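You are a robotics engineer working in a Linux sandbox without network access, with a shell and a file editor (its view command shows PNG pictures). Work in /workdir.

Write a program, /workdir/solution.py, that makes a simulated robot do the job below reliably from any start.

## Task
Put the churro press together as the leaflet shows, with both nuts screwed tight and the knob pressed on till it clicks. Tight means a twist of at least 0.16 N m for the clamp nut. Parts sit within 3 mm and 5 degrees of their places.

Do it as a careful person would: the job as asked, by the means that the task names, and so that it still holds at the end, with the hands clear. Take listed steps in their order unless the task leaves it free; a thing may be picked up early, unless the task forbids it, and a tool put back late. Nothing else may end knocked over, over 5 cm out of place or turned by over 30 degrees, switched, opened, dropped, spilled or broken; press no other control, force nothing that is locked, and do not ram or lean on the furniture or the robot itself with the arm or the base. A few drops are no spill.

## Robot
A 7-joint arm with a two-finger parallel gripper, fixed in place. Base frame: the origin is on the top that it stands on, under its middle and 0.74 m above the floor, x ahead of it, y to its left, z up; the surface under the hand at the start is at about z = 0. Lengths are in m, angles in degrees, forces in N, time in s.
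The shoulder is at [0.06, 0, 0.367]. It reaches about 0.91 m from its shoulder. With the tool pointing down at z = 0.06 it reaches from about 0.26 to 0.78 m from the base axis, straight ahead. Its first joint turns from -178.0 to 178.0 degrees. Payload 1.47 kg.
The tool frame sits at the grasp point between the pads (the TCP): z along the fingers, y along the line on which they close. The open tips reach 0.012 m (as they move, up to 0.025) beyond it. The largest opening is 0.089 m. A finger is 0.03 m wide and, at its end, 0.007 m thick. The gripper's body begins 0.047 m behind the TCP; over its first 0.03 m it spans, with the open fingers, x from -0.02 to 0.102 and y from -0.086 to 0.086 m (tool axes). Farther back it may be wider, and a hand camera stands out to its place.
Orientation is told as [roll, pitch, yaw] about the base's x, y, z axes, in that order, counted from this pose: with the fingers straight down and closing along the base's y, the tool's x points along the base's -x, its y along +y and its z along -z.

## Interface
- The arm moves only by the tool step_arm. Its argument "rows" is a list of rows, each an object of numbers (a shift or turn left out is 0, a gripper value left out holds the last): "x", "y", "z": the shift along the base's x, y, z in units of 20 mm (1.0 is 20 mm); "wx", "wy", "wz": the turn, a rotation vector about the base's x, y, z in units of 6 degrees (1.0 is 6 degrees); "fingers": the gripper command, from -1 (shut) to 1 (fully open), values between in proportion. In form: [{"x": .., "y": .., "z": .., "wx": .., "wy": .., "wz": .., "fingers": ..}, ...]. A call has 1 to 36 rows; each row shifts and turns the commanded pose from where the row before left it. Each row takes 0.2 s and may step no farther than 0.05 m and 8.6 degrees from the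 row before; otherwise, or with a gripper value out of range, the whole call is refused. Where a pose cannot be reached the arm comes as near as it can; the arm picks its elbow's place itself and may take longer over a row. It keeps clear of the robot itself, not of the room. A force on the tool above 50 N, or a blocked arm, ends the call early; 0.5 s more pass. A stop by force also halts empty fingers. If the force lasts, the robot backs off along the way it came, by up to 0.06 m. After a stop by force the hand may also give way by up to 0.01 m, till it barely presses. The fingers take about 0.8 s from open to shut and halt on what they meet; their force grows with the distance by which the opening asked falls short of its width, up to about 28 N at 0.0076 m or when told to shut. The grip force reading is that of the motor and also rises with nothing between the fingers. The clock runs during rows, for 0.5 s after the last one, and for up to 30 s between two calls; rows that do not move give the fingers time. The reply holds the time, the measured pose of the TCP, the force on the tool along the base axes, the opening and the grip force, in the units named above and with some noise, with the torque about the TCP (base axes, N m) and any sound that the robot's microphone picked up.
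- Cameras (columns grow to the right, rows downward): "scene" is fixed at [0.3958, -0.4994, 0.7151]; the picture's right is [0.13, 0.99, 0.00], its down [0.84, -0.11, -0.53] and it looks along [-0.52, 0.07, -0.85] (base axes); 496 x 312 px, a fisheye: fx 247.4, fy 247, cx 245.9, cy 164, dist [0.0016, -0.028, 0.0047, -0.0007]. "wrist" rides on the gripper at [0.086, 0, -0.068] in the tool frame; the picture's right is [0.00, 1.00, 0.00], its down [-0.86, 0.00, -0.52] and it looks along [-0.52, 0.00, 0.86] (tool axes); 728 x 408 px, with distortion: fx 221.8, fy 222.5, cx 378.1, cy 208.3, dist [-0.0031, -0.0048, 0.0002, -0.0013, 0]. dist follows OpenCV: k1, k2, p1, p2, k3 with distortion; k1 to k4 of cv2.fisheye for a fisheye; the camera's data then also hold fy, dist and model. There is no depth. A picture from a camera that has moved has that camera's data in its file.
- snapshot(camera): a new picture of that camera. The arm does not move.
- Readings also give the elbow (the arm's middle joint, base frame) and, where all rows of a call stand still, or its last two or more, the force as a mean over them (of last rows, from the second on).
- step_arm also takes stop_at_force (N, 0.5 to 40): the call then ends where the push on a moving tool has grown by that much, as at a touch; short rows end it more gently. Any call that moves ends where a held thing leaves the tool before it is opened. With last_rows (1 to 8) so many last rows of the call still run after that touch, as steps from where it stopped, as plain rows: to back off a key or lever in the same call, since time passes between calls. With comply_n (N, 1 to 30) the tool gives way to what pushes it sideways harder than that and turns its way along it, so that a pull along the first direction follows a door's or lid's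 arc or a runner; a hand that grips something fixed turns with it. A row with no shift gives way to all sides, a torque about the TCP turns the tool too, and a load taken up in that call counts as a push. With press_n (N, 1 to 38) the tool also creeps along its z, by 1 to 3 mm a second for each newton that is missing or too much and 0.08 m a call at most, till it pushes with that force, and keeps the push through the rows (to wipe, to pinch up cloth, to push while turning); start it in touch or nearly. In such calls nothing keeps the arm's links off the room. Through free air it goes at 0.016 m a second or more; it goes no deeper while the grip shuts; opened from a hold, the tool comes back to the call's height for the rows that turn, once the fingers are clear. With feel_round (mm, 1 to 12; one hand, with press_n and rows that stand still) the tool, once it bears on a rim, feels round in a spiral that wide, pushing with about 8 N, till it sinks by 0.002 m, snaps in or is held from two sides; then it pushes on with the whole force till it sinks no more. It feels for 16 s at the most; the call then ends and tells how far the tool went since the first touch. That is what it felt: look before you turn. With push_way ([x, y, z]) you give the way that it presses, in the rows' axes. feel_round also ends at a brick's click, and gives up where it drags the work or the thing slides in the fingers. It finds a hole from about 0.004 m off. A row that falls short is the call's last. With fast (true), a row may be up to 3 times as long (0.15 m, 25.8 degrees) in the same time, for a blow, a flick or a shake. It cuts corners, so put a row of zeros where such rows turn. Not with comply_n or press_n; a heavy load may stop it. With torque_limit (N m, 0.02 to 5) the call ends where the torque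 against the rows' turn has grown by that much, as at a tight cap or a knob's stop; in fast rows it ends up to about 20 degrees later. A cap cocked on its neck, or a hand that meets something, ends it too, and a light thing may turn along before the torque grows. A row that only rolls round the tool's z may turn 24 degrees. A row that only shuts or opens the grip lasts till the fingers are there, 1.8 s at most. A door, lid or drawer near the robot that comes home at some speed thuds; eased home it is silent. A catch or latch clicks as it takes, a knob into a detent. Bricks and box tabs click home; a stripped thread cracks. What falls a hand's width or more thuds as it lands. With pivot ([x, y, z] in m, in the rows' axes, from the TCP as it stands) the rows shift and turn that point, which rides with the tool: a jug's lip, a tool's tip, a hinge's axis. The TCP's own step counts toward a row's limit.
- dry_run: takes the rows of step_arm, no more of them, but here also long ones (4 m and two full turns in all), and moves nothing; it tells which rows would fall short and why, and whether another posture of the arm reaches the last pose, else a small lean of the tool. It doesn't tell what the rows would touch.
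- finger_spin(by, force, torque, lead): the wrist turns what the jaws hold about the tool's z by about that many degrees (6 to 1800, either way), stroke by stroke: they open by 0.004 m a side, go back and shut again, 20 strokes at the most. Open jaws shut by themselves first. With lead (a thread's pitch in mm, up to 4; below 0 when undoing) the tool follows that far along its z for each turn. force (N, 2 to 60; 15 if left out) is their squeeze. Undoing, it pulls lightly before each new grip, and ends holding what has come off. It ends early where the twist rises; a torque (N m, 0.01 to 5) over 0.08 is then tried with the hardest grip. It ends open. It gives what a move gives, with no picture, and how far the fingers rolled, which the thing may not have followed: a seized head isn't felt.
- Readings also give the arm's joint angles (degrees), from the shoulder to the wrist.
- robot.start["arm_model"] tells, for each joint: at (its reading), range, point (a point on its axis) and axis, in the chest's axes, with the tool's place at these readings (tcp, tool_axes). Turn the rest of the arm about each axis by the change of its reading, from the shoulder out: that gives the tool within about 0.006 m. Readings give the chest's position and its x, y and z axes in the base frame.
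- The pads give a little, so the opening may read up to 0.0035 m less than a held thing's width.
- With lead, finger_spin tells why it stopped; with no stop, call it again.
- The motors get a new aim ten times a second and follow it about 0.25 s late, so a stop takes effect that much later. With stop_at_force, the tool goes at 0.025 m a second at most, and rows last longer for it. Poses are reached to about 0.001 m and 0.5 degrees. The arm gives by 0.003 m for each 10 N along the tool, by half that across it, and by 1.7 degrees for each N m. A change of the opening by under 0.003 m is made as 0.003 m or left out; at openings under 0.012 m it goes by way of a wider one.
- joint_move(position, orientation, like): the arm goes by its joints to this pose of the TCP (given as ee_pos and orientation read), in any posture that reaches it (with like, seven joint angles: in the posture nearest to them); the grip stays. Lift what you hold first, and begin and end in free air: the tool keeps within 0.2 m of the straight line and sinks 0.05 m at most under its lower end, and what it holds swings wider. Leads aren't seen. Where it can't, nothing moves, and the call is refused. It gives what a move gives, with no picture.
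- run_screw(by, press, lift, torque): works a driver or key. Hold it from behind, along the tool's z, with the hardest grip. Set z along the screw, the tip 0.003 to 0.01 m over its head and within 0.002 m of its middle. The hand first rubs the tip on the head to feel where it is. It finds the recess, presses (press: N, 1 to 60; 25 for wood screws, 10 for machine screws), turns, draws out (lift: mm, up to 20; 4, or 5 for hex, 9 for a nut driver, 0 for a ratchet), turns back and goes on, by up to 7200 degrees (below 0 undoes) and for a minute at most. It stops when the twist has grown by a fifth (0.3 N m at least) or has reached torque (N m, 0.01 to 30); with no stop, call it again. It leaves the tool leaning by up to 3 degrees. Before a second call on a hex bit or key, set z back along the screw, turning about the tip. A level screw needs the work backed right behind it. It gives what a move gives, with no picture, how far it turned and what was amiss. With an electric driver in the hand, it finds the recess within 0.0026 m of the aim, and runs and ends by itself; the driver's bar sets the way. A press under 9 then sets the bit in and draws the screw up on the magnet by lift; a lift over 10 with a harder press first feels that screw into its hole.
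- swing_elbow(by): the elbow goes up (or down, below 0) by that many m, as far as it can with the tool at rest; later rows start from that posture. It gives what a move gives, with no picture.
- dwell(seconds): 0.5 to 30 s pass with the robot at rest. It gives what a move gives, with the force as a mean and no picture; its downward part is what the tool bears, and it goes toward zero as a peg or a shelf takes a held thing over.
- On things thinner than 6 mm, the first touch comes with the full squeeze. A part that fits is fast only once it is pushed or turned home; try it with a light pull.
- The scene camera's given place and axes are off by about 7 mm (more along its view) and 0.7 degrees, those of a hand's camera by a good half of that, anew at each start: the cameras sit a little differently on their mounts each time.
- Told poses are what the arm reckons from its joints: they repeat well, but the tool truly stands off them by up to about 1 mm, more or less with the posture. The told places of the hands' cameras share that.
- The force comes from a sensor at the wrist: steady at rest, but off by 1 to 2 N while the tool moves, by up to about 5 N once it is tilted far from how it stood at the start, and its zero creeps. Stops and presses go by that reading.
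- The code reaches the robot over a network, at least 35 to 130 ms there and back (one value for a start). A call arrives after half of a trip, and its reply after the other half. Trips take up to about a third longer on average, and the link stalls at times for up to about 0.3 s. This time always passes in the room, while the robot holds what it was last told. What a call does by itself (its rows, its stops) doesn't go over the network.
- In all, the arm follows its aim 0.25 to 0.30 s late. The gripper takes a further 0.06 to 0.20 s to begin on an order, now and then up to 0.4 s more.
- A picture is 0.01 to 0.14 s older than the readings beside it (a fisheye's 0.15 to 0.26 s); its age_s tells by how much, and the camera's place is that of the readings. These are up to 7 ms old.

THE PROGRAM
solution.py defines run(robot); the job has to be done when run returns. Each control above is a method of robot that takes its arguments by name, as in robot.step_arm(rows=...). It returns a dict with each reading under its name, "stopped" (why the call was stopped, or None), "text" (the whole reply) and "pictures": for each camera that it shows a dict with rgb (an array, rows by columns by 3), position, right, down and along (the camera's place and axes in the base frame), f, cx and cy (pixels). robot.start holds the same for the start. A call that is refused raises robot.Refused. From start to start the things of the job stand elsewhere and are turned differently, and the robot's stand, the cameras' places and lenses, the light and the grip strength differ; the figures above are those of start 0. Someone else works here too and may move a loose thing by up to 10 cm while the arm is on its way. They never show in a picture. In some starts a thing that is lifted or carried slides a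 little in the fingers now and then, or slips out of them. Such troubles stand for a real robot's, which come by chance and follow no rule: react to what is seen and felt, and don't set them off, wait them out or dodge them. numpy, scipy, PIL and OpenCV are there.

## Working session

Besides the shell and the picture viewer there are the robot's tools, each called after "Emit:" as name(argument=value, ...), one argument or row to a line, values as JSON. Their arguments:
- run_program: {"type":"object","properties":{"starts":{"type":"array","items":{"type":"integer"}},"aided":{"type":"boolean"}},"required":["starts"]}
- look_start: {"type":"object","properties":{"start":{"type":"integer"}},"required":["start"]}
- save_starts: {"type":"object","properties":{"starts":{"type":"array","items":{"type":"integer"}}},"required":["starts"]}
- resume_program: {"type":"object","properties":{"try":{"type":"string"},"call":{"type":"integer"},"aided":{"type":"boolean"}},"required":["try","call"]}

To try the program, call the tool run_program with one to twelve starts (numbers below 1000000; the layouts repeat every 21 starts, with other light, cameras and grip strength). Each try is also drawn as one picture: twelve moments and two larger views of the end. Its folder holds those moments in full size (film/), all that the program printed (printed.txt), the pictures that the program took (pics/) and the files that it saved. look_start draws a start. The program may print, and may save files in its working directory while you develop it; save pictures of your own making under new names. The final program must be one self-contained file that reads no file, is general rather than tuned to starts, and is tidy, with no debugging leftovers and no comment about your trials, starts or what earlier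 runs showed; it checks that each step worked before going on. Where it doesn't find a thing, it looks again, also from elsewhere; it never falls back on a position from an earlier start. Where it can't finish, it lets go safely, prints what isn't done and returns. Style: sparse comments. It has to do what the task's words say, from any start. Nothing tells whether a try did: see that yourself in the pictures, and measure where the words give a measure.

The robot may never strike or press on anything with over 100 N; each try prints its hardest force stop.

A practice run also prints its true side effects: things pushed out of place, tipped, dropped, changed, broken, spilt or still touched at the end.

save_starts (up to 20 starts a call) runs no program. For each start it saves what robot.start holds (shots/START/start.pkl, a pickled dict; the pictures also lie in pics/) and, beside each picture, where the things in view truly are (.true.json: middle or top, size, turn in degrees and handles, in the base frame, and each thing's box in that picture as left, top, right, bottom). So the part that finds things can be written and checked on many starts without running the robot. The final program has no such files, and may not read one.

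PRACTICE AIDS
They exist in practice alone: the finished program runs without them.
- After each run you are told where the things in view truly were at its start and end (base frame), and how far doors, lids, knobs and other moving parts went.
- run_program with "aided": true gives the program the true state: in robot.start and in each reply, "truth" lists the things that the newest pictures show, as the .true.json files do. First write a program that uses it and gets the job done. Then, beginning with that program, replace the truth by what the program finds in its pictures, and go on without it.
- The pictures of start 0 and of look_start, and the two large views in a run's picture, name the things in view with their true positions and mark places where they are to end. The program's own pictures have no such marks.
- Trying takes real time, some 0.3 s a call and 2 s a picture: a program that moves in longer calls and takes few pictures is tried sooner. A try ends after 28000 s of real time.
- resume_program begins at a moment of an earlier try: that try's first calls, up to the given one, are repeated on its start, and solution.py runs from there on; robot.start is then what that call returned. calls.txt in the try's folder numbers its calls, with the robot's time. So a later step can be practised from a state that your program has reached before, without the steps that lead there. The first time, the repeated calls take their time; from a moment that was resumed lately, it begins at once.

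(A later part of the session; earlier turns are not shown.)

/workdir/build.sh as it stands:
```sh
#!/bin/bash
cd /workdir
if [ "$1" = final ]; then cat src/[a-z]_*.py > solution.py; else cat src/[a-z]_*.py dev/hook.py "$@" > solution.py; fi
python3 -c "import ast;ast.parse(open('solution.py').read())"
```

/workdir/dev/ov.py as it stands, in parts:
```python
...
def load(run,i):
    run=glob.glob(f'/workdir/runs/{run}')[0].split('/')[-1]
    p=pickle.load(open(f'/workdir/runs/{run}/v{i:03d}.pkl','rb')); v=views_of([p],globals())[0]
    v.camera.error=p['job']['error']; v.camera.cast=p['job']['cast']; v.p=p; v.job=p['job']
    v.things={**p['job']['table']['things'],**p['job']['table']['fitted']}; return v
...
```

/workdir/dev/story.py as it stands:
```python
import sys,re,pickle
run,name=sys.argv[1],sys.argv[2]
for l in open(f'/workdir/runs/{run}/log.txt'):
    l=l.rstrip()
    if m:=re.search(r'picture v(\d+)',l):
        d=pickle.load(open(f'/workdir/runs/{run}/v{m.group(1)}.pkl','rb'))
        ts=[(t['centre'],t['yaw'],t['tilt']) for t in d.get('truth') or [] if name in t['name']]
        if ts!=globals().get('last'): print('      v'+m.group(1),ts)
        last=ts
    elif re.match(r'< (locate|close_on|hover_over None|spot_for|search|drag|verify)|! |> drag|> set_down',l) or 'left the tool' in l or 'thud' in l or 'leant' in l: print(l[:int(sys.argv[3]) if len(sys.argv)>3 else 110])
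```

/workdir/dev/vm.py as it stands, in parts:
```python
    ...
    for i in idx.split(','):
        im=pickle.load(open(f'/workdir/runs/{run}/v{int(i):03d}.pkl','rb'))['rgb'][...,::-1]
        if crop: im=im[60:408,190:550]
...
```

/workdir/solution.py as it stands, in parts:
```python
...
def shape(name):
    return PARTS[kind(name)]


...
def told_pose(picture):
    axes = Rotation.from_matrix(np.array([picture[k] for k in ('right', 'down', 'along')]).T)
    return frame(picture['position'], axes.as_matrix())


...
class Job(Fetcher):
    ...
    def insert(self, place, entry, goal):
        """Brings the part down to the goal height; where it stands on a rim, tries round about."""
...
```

View /tmp/a.png

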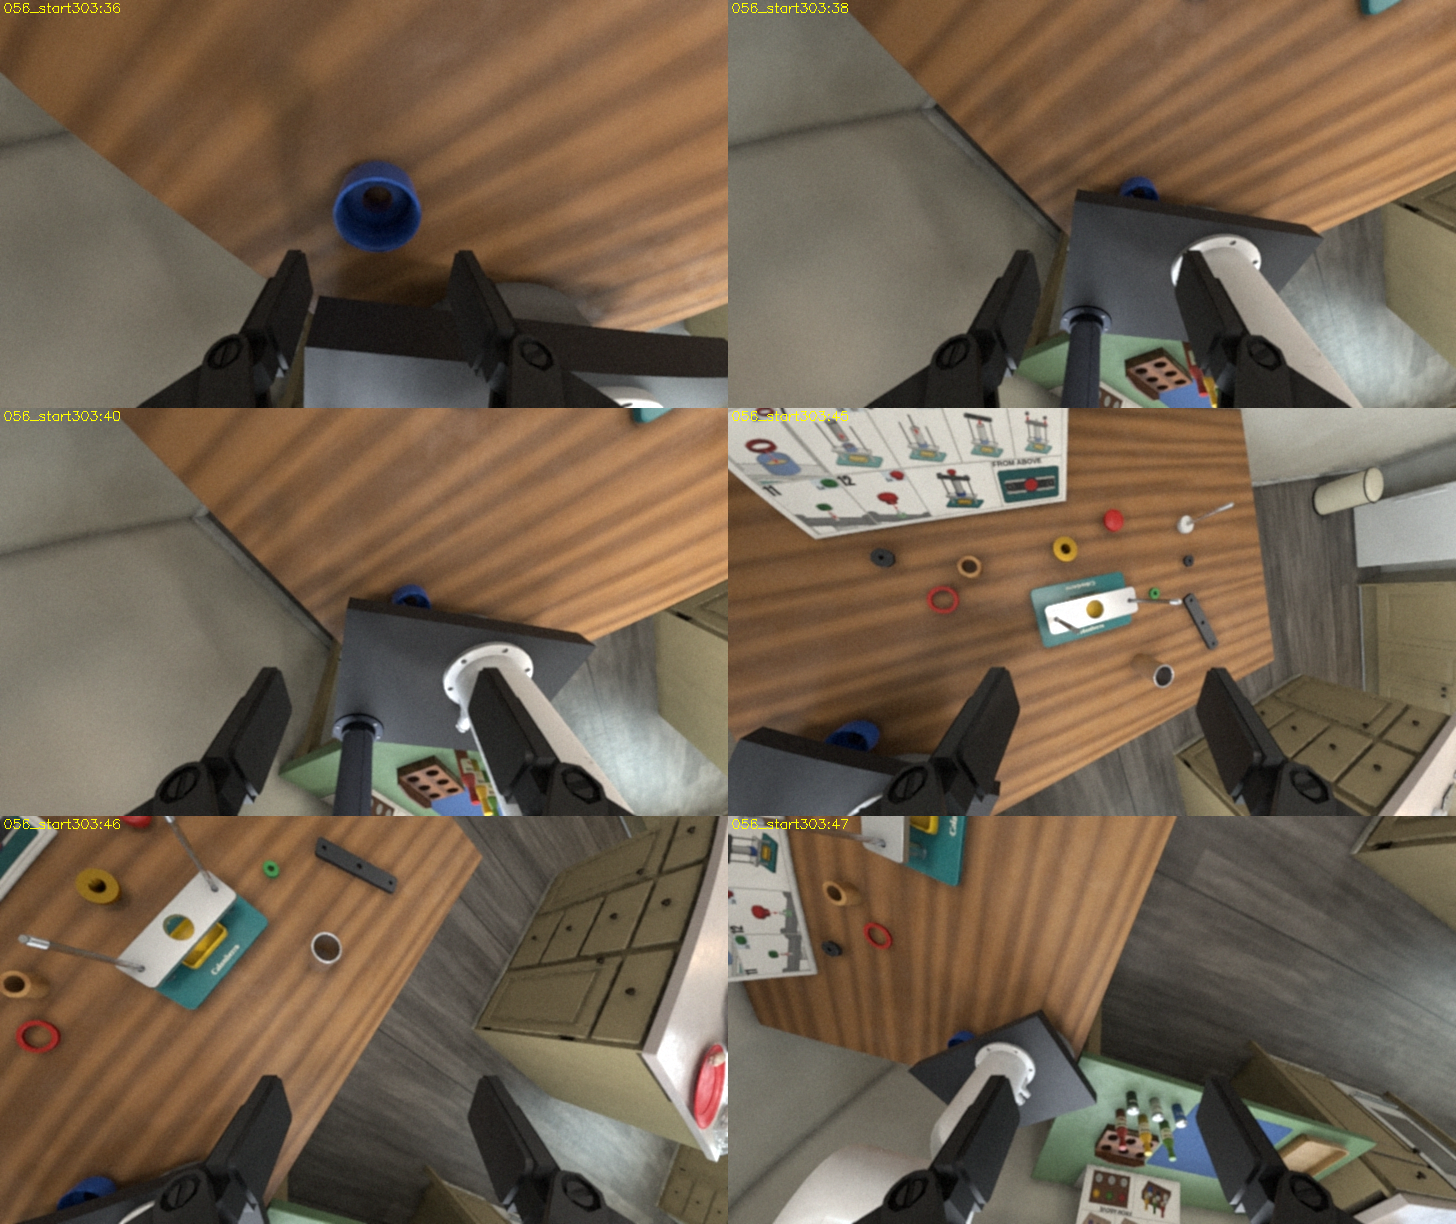

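View /workdir/runs/056_start303/film.png

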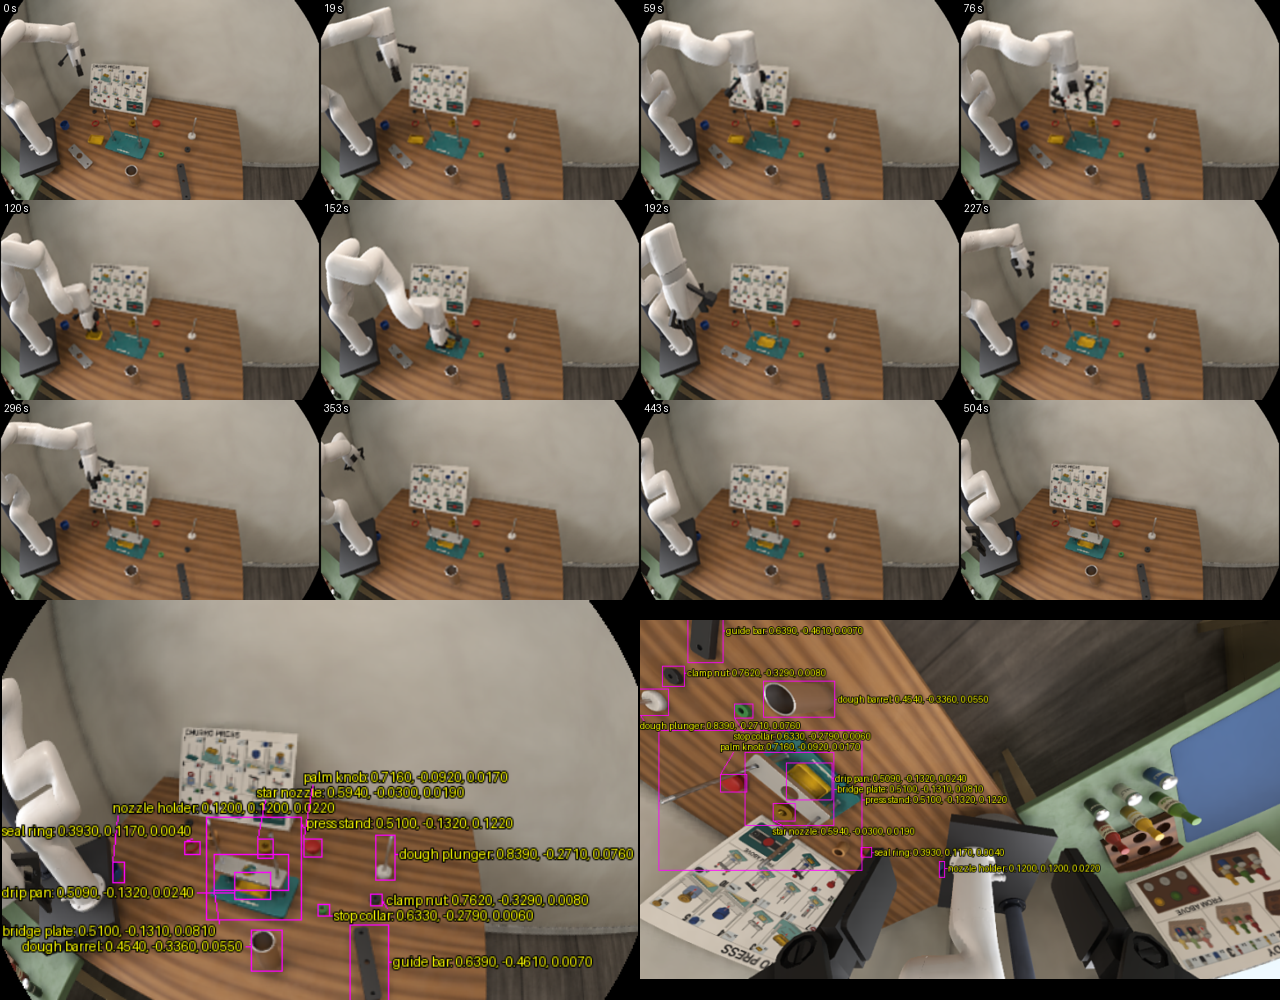

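```bash
cd /workdir && python3 dev/story.py 056_start304 pan 140 | cut -c1-150 | head -60; cat src/d_vision.py
```

```text
      v000 [([0.396, 0.307, 0.009], -168.0, 0)]
< locate <395.1 307.8 0.0 h12.1 t0.0>
      v013 [([0.396, 0.308, 0.009], -168.0, 0)]
< close_on True <1.2 26.3 31.1 h-180.0 t179.9>
! put_in Failed the part slipped out of the fingers
      v014 [([0.397, -0.028, 0.017], 121.0, 10)]
< search True
< locate <390.7 -34.1 18.0 h124.6 t180.0>
< hover_over None
> drag pan
< drag None
< hover_over None
> drag pan
< drag None
< hover_over None
> drag pan
< drag None
< hover_over None
> drag pan
< drag None
< hover_over None
> drag pan
< drag None
< hover_over None
> drag pan
< drag None
< hover_over None
> drag pan
< drag None
< hover_over None
> drag pan
< drag None
< hover_over None
> drag pan
< drag None
< hover_over None
> drag pan
< drag None
< hover_over None
> drag pan
< drag None
< hover_over None
! take Failed the pan could not be taken
      v023 [([0.41, -0.047, 0.009], 118.0, 0)]
> drag pan
< drag None
< hover_over None
> drag pan
< drag None
< hover_over None
> drag pan
< drag None
< hover_over None
> drag pan
< drag None
< hover_over None
> drag pan
< drag None
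< hover_over None
> drag pan

# ---------------------------------------------------------------- seeing

HUES = {'wood': (0.28, -0.32), 'grey': (0.0, 0.0), 'teal': (-0.26, 0.02), 'blue': (-0.2, 0.42), 'olive': (0.04, -0.4),
        'green': (-0.35, -0.42), 'red': (0.7, -0.14), 'yellow': (0.2, -0.92)}  # log(R/G), log(B/G)
CELL = 0.002


class Camera:
    """The wrist camera: its told seat on the hand, the error of that, and its colour cast."""

    def __init__(self, seat):
        self.seat = seat
        self.error = np.eye(4)
        self.cast = np.zeros(2)

    def balance(self, views):
        """Finds the cast under which both the table's wood and the room's grey show."""
        hues = np.vstack([view.hues[view.steep & (view.open_view > 0)][::41] for view in views])

        def like(colour, cast, reach=0.07):
            return hues[np.linalg.norm(hues - HUES[colour] - cast, axis=1) < reach] - HUES[colour]

        self.cast = max(product(np.arange(-0.4, 0.41, 0.04), repeat=2),
                        key=lambda cast: len(like('wood', cast)) * len(like('grey', cast)))
        for reach in (0.15, 0.12):
            self.cast = np.median(like('wood', self.cast, reach), axis=0)


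def told_pose(picture):
    axes = Rotation.from_matrix(np.array([picture[k] for k in ('right', 'down', 'along')]).T)
    return frame(picture['position'], axes.as_matrix())


class View:
    def __init__(self, picture, opening, camera):
        self.camera, self.told = camera, told_pose(picture)
        self.hand = self.told @ inverse(camera.seat)
        self.lens = np.array([[picture['f'], 0, picture['cx']], [0, picture['fy'], picture['cy']], [0, 0, 1]])
        self.size = picture['rgb'].shape[1::-1]
        maps = cv2.initUndistortRectifyMap(self.lens, np.array(picture['dist'], float), None, self.lens,
                                           self.size, cv2.CV_32FC1)
        self.rgb = cv2.remap(np.asarray(picture['rgb'], np.uint8), *maps, cv2.INTER_CUBIC,
                             borderMode=cv2.BORDER_REPLICATE)
        self.open_view = np.zeros(self.size[::-1], np.uint8)
        self.open_view[3:-32, 3:-3] = 1
        fingers = finger_spheres(round(opening, 3))
        for side in (-1, 1):
            for section in range(6):
                spheres = fingers[fingers[:, 1] * side > 0][4 * section:4 * section + 8]
                self.hide(apply(self.hand, box_points(spheres)))

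    @property
    def pose(self):
        return self.told @ self.camera.error

    def project(self, points, pose=None):
        pose = self.pose if pose is None else pose
        local = (points - pose[:3, 3]) @ pose[:3, :3] @ self.lens.T
        return local[..., :2] / np.maximum(local[..., 2:], 0.01)

    def hide(self, points, mask=None):
        """Marks the hull of these points as not to be looked at."""
        hull = cv2.convexHull(self.project(points).clip(-9000, 9000).astype(np.int32))
        cv2.fillConvexPoly(self.open_view if mask is None else mask, hull, 0)

    def shows(self, pixels):
        x, y = np.moveaxis(pixels.round().clip(0, np.array(self.size) - 1).astype(int), -1, 0)
        return self.open_view[y, x] > 0

    @cached_property
    def steep(self):
        """Where the picture looks down steeply enough to tell places on the table."""
        pixels = np.dstack(np.meshgrid(np.arange(self.size[0]), np.arange(self.size[1]), [1]))
        rays = pixels @ (self.told[:3, :3] @ inverse(self.lens)).T
        return rays[..., 2] < -np.clip(self.told[2, 3] / 0.9, 0.25, 0.53) * np.linalg.norm(rays, axis=2)

    @cached_property
    def lab(self):
        return cv2.cvtColor(self.rgb.astype(np.float32) / 255, cv2.COLOR_RGB2Lab)

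    @cached_property
    def log_rgb(self):
        return np.log(cv2.GaussianBlur(self.rgb.astype(np.float32), (0, 0), 0.7) + 8)

    @property
    def hues(self):
        return self.log_rgb[..., ::2] - self.log_rgb[..., 1:2]

    @cached_property
    def colours(self):
        """For each colour a map of where it shows."""
        rgb = self.log_rgb
        red, blue = np.moveaxis(self.hues - np.float32(self.camera.cast), 2, 0)
        nearest = np.argmin([(red - r) ** 2 + (blue - b) ** 2 for r, b in HUES.values()], axis=0)
        maps = {name: nearest == i for i, name in enumerate(HUES)}
        wood = (maps['wood'] & (self.open_view > 0)).astype(np.float32)
        light = rgb[..., 1]
        around = cv2.blur(light * wood, (81, 81)) + 0.01 * (light * wood).sum() / (wood.sum() + 1)
        light = light - around / (cv2.blur(wood, (81, 81)) + 0.01)
        maps['dark'], maps['pale'] = maps['grey'] & (light < 0.1), maps['grey'] & (light > 0.1)
        maps['dim'] = maps['dark'] | maps['wood'] & (light < -0.5)  # a dark flank mirrors the table
        maps['yellow'] |= (self.rgb[..., 1] > 235) & (blue < -0.06)
        maps['bright line'] = (cv2.morphologyEx(rgb[..., 2], cv2.MORPH_TOPHAT, np.ones((9, 9))) / 0.5).clip(0, 1)
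        return {name: (255 * m).astype(np.uint8) for name, m in maps.items()}


def box_points(spheres):
    corners = np.array([[x, y, z] for x in (-1, 1) for y in (-1, 1) for z in (-1, 1)])
    return (spheres[:, None, :3] + corners * spheres[:, None, 3:]).reshape(-1, 3)


class Map:
    """A square of the table seen from straight above, put together from views."""

    def __init__(self, views, middle, reach, blind=()):
        self.views, self.count = views, int(2 * reach / CELL)
        self.corner = np.array(middle[:2]) - reach
        self.grid = self.corner + CELL * np.dstack(np.meshgrid(*[np.arange(self.count)] * 2))
        self.masks = [view.open_view * view.steep for view in views]
        for view, mask in zip(views, self.masks):
            for points in blind:
                if (((points - view.pose[:3, 3]) @ view.pose[:3, 2]) > 0.02).all():
                    view.hide(points, mask)

    def layer(self, colour, level, only=None):
        """How much of the colour lies at that height, and by how many views each cell is seen."""
        sums = np.zeros((self.count, self.count, 2), np.float32)
        plane = np.array([[CELL, 0, self.corner[0]], [0, CELL, self.corner[1]], [0, 0, level], [0, 0, 1]])
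        for view, mask in zip(self.views, self.masks):
            if only in (None, view):
                sums += cv2.warpPerspective(np.dstack([view.colours[colour] * mask, 255 * mask]),
                                            view.lens @ (inverse(view.pose) @ plane)[:3], (self.count, self.count),
                                            flags=cv2.INTER_LINEAR | cv2.WARP_INVERSE_MAP)
        return sums[..., 0] / np.maximum(sums[..., 1], 1), sums[..., 1] / 255

    def covers(self, name, pose):
        """The share of the part's outline that would be in view."""
        part = shape(name)
        cells = (apply(pose, part.edges[:, :3])[None, :, :2] - self.corner) / CELL
        return (sample(self.layer(part.colour, part.level)[1], cells) > 0.5).mean()

    def find(self, name, allowed, lift=0.0):
        """The best match of the part's colour and shape: its score, up to 1, and its pose."""
        part = shape(name)
        colour, seen = self.layer(part.colour, part.level + lift)
        seen = seen.clip(0, 1)
        span = int((np.hypot(*part.half) + 0.014) / CELL)
        offsets = CELL * np.dstack(np.meshgrid(*[np.arange(-span, span + 1)] * 2))
        free, best = allowed(self.grid), (0.0, flat(*self.corner))
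        for yaw in np.radians(np.arange(0, 180, 4) if shape(name).long else [0]):
            depth = outside(offsets, column(flat(0, 0, yaw), part.half, 0, part.corner))
            if part.hole:
                depth = np.maximum(depth, part.hole - np.hypot(offsets[..., 0], offsets[..., 1]))
            inner, outer = np.float32(depth < 0), np.float32((depth > 0.003) & (depth < 0.014))
            inner, outer = inner / inner.sum(), outer / outer.sum()
            score = free * correlate((colour - 0.5) * seen, inner - outer)
            cell = np.unravel_index(score.argmax(), score.shape)
            if score[cell] > best[0]:
                best = (float(score[cell]), flat(*self.grid[cell], yaw, lift))
        return best

    def study(self, name, allowed, lift=0.0):
        """The way of lying whose outline best matches the part's colour in each view: its score and pose."""
        part, middle, level = shape(name), self.corner + CELL * self.count / 2, 0.015 + lift
        layers = [(view.pose[:3, 3], *self.layer(part.flank, level, view)) for view in self.views]
        layers = [(eye, colour * seen, seen) for eye, colour, seen in layers if seen.mean() > 0.3]
        free, best = allowed(self.grid), (0.0, flat(*middle))
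        for tilt in part.tilts:
            for yaw in np.radians(np.arange(0, 360, 5) if 0 < tilt < 3 else [0]):
                common, either = np.zeros((2, self.count, self.count))
                for eye, colour, seen in layers:
                    inner = shadow(part, raised(part.resting(middle, yaw, tilt), lift), eye, level)
                    rim = cv2.dilate(inner, np.ones((11, 11))) - inner
                    common += correlate(colour, inner)
                    either += correlate(0.8 * seen + 0.2, inner) + correlate(colour, rim)
                score = free * common / (either + 1)
                cell = np.unravel_index(score.argmax(), score.shape)
                if score[cell] > best[0]:
                    best = (float(score[cell]), raised(part.resting(self.grid[cell], yaw, tilt), lift))
        return best


def correlate(image, kernel):
    return cv2.filter2D(image, -1, kernel, borderType=cv2.BORDER_CONSTANT)


def shadow(part, pose, eye, level):
    """The map cells round the part's middle that it covers at that height, seen from the eye."""
    hulls = [apply(pose, hull) - eye for hull in part.hulls]
    hulls = [(eye + hull * (level - eye[2]) / hull[:, 2:] - part.middle(pose))[:, :2] / CELL for hull in hulls]
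    span = int(min(abs(np.vstack(hulls)).max(), 60)) + 6
    fine = np.zeros((8 * span + 4, 8 * span + 4), np.float32)
    for hull in hulls:
        cv2.fillConvexPoly(fine, cv2.convexHull(np.int32(4 * (hull + span) + 2)), 1.0)
    return cv2.resize(fine, None, fx=0.25, fy=0.25, interpolation=cv2.INTER_AREA)


def outside(points, obstacle):
    """Signed level distance of points from an obstacle."""
    x, y, yaw, half_x, half_y, corner = obstacle[:6]
    local = abs((points - [x, y]) @ about_z(yaw)[:2, :2]) - [half_x, half_y]
    return np.linalg.norm(local.clip(0), axis=-1) + local.max(axis=-1).clip(None, 0) - corner


def twist(values):
    return frame(values[:3], rotation(values[3:6]))


def trace(view, edges, pose):
    """The model's visible edge points, their pixels and their normals in the picture."""
    points, normals = apply(pose, edges[:, :3]), edges[:, 3:6] @ pose[:3, :3].T
    pixels = view.project(points)
    along = view.project(points + 1e-4 * np.cross(pose[:3, 2], normals)) - pixels
    across = along[:, ::-1] * [1, -1] / (np.linalg.norm(along, axis=1, keepdims=True) + 1e-12)
    facing = ((view.pose[:3, 3] - points) * normals).sum(axis=1)
    keep = (facing * edges[:, 6] >= 0) & view.shows(pixels)
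    return edges[keep, :3], pixels[keep], across[keep]


def sample(image, pixels):
    pixels = pixels.astype(np.float32)
    return cv2.remap(image, pixels[..., 0], pixels[..., 1], cv2.INTER_CUBIC, borderMode=cv2.BORDER_REPLICATE)


def nearest_edges(view, pixels, across, reach):
    """How far along each normal the picture has an edge, and how strong that is."""
    steps = np.arange(-reach - 2, reach + 2.01, 0.25)
    lines = pixels[:, None] + across[:, None] * steps[:, None]
    along = (across[:, ::-1] * [1, -1])[:, None]
    profile = np.mean([sample(view.lab, lines + side * along) for side in (-0.8, 0, 0.8)], axis=0)
    slope = 4 * np.linalg.norm(gaussian_filter1d(profile, 2, axis=1, order=1), axis=2)
    before, middle, after = slope[:, :-2], slope[:, 1:-1], slope[:, 2:]
    peaks = (middle >= before) & (middle > after) & (abs(steps[1:-1]) <= reach)
    best = np.arange(len(pixels)), (peaks * middle * np.exp(-(steps[1:-1] / reach) ** 2)).argmax(axis=1)
    fine = 0.125 * (before - after)[best] / np.minimum((before - 2 * middle + after)[best], -1e-9)
    darkness = (18 / (profile[..., 0].mean(axis=1).clip(0) + 1)).clip(1, 2.5)
    return steps[1:-1][best[1]] + fine * peaks[best], (middle * peaks)[best] * darkness


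def contrast(view, edges, pose):
    """How strongly most of these edges show."""
    _, pixels, across = trace(view, edges, pose)
    return np.median(nearest_edges(view, pixels, across, 1.5)[1]) if len(pixels) else 0.0


def colour_share(view, colour, points):
    pixels = view.project(points)
    shown = view.shows(pixels)
    return (sample(view.colours[colour], pixels[None])[0] / 255 * shown).sum() / max(shown.sum(), 1)


def unmoved(before, after, edges, pose):
    """Whether the edges of a held part lie in the later view where they lay in the earlier."""
    _, pixels, across = trace(before, edges, pose)
    (first, strength), (second, _) = (nearest_edges(view, pixels, across, 2) for view in (before, after))
    same = abs(first - second) < 0.6
    sets = [(strength > 3) & (abs(across[:, axis]) > 0.7) for axis in (0, 1)]
    return all(same[chosen].mean() > 0.6 for chosen in sets if chosen.any())


def best_placed(view, edges, poses):
    """Of these poses, which lie near one another, the one that puts the model on the strongest edges."""
    middle = poses[len(poses) // 2]
    points, _, across = trace(view, edges, middle)
    if len(points) < 8:
        return middle
    pixels = view.project(np.array([apply(pose, points) for pose in poses]))
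    step = sample(view.lab, pixels + 0.7 * across) - sample(view.lab, pixels - 0.7 * across)
    return poses[np.sqrt(np.linalg.norm(step, axis=-1)).mean(axis=1).argmax()]


def around(pose, reach):
    line = np.linspace(-reach, reach, 2 * int(reach / 0.0008) + 1)
    return [shifted(pose, [x, y]) for x in line for y in line]


def fit(views, edges, pose, spread, basis=None, reaches=(3, 2, 1.5), seat_spread=None):
    """Lays the model's edges on those in the views, moving it within the spread of each axis of the basis.

    With seat_spread the camera's seat is corrected too. Returns the pose and the share of edges that match.
    """
    camera = views[0].camera
    basis = pose if basis is None else basis
    local, seat = inverse(basis) @ pose, camera.error
    spread = np.r_[spread, np.zeros(6) if seat_spread is None else seat_spread]
    free = np.flatnonzero(spread)

    def unpack(x):
        values = np.zeros(12)
        values[free] = x * spread[free]
        return basis @ twist(values[:6]) @ local, seat @ twist(values[6:])

    def misses(x):
        model, error = unpack(x)
        return np.concatenate([((view.project(apply(model, points), view.told @ error) - found) * across).sum(axis=1)
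                               for view, points, found, across in matches])

    x = np.zeros(len(free))
    for reach in reaches:
        matches, tried = [], 0
        for view in views:
            points, pixels, across = trace(view, edges, pose)
            if len(points):
                offset, strength = nearest_edges(view, pixels, across, reach)
                good = strength > 1.5
                matches.append((view, points[good], (pixels + across * offset[:, None])[good], across[good]))
                tried += len(points)
        if tried < 12:
            return pose, 0.0
        slopes = np.array([misses(x + step) - misses(x) for step in 0.01 * np.eye(len(x))]).T / 0.01
        for scale in (reach, reach / 2, reach / 4, reach / 4):
            miss = misses(x)
            weighted = slopes.T / (1 + (miss / scale) ** 2)
            x = x - np.linalg.solve(weighted @ slopes + np.eye(len(x)), weighted @ miss + x)
        pose, camera.error = unpack(x)
    return pose, (abs(misses(x)) < 0.7).sum() / tried


STRAIGHT, ASKEW = [0.0004, 0.0003, 0.003, 0.003, 0.005, 0.005], [0.003, 0.0005, 0.003, 0.005, 0.08, 0.01]


def fit_held(view, edges, pose, spread):
    return fit([view], edges, pose, spread, view.hand @ frame([0, 0, 0.015]))


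def slid_to(view, edges, pose):
    """Where a held part has slid: straight down between the pads, unless another way fits clearly better."""
    pads = view.hand @ frame([0, 0, 0.015])

    def best(xs, zs, tilts, spread):
        poses = [pads @ frame([x, 0, z], rotation([0, tilt, 0])) @ inverse(pads) @ pose
                 for x, z, tilt in product(xs, zs, np.radians(tilts))]
        return fit_held(view, edges, best_placed(view, edges, poses), spread)

    straight = best([0], np.arange(-0.004, 0.012, 0.0005), [0], STRAIGHT)
    askew = best(np.linspace(-0.008, 0.008, 17), np.linspace(-0.006, 0.01, 17), np.linspace(-12, 12, 9), ASKEW)
    return askew if askew[1] > straight[1] + 0.15 else straight
```

```bash
cd /workdir && python3 dev/story.py 056_start305 ring 140 | cut -c1-150 | tail -8; cat > /tmp/crop.py <<'E'
import sys,pickle,cv2,numpy as np
sys.path.insert(0,'/workdir')
import solution as S
# crop.py out name half scale run:idx,..
out,name,half,sc=sys.argv[1],sys.argv[2],int(sys.argv[3]),float(sys.argv[4]); T=[]
for a in sys.argv[5:]:
    run,idx=a.split(':'); c=None
    for i in idx.split(','):
        d=pickle.load(open(f'/workdir/runs/{run}/v{int(i):03d}.pkl','rb'))
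        ts=[t['centre'] for t in d.get('truth') or [] if name in t['name']]
        if ts: c=ts[0]
        if c is None: continue
        P=S.told_pose(d); l=(np.array(c)-P[:3,3])@P[:3,:3]
        if l[2]<0.03: continue
        u,v=int(d['cx']+d['f']*l[0]/l[2]),int(d['cy']+d['f']*l[1]/l[2])
        if not(0<u<728 and 0<v<408): continue
        im=cv2.copyMakeBorder(np.ascontiguousarray(d['rgb'][...,::-1]),half,half,half,half,0)[v:v+2*half,u:u+2*half]
        im=cv2.resize(im,None,fx=sc,fy=sc,interpolation=cv2.INTER_CUBIC)
        cv2.putText(im,run[-3:]+':'+i,(3,12),0,.45,(0,255,255)); T.append(im)
cols=max(1,1500//T[0].shape[1])
while len(T)%cols: T.append(T[0]*0)
cv2.imwrite(out,np.vstack([np.hstack(T[i:i+cols]) for i in range(0,len(T),cols)]))
E
./build.sh final; ls runs/056_start305/v*.pkl | tail -1
```

```text
< drag None
< hover_over None
< locate None
< hover_over None
< search False
! hover_over Lost the ring is not to be seen
! take Lost the ring is not to be seen
! fit_part Lost the ring is not to be seen
runs/056_start305/v117.pkl
```

```bash
cd /workdir && python3 dev/story.py 056_start305 ring 140 | cut -c1-150 | tail -32 | head -26; grep -n "picture\|> search\|> drag" runs/056_start305/log.txt | tail -60 | awk '{printf "%s %s %s; ", $2,$3,$4}'; python3 /tmp/crop.py /tmp/a.png ring 60 2.5 056_start305:$(seq -s, 70 100)
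```

```text
   #418 step_ 19 3 t 708.7 [0.3399, 0.3298, 0.0487] [0.3, 1.4, -120.3] F [0.2, 0.1, -0.1] M [0.0, 0.03, 0.0] op 0.0 19.6 J [43, 28, 5, 136, 
   #419 step_ 16 5 [0, 0, -1] 15 t 710.0 [0.3406, 0.3413, 0.0468] [0.3, 1.7, -120.4] F [0.2, 0.0, -0.1] M [0.01, 0.03, 0.0] op 0.0 19.1 J [4
   #420 step_ 4 t 711.5 [0.3389, 0.3399, 0.1069] [0.3, 1.7, -120.4] F [0.2, 0.1, -0.2] M [0.0, 0.05, 0.0] op 0.0 19.3 J [42, 18, 8, 137, -7,
< drag None
< hover_over None
      v079 [([0.331, 0.323, 0.015], -150.0, 30)]
< locate None
< hover_over None
> drag ring
   #452 step_ 19 3 t 773.4 [0.3364, 0.326, 0.0504] [0.2, 0.7, -120.0] F [0.2, 0.2, -0.1] M [-0.01, 0.04, 0.0] op 0.0 20.7 J [52, 27, -2, 137
   #453 step_ 22 5 [0, 0, -1] 15 t 775.1 [0.334, 0.3467, 0.0444] [0.2, 1.1, -120.2] F [0.2, 0.0, -0.3] M [0.02, 0.04, 0.0] op 0.0 20.8 J [54
   #454 step_ 4 t 776.5 [0.3335, 0.3451, 0.1042] [0.3, 1.1, -120.2] F [0.3, 0.2, -0.2] M [-0.01, 0.07, 0.0] op 0.0 20.9 J [55, 19, -3, 136, 
< drag None
< hover_over None
      v085 [([0.331, 0.323, 0.015], -150.0, 29)]
< locate None
< hover_over None
> drag ring
   #486 step_ 19 3 t 838.2 [0.3378, 0.3274, 0.0502] [0.2, 1.1, -120.3] F [0.3, 0.2, -0.1] M [-0.02, 0.05, -0.01] op 0.0 21.5 J [52, 27, -2, 
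   #487 step_ 22 5 [0, 0, -1] 15 t 839.5 [0.3368, 0.3371, 0.048] [0.3, 1.4, -120.2] F [0.3, 0.2, -0.3] M [-0.02, 0.05, 0.0] op 0.0 20.5 J [5
< drag None
< hover_over None
      v091 [([0.331, 0.324, 0.015], -150.0, 29)]
> drag ring
< drag None
< hover_over None
#338 picture v064; #341 picture v065; #345 picture v066; #352 picture v067; #361 picture v068; #364 picture v069; #367 picture v070; #371 picture v071; search ring ; #386 picture v072; #389 picture v073; #392 picture v074; #396 picture v075; #399 picture v076; #403 picture v077; #407 picture v078; drag ring ; #430 picture v079; #433 picture v080; #437 picture v081; #441 picture v082; #444 picture v083; #447 picture v084; drag ring ; #463 picture v085; #467 picture v086; #471 picture v087; #475 picture v088; #478 picture v089; #481 picture v090; drag ring ; #497 picture v091; #500 picture v092; #504 picture v093; drag ring ; #518 picture v094; #521 picture v095; #524 picture v096; search ring ; #531 picture v097; #534 picture v098; #538 picture v099; #541 picture v100; #545 picture v101; #549 picture v102; #553 picture v103; #556 picture v104; #559 picture v105; #563 picture v106; #566 picture v107; #570 picture v108; #573 picture v109; #577 picture v110; #580 picture v111; #583 picture v112; #587 picture v113; #590 picture v114; #594 picture v115; #597 picture v116; #601 picture v117; 
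```

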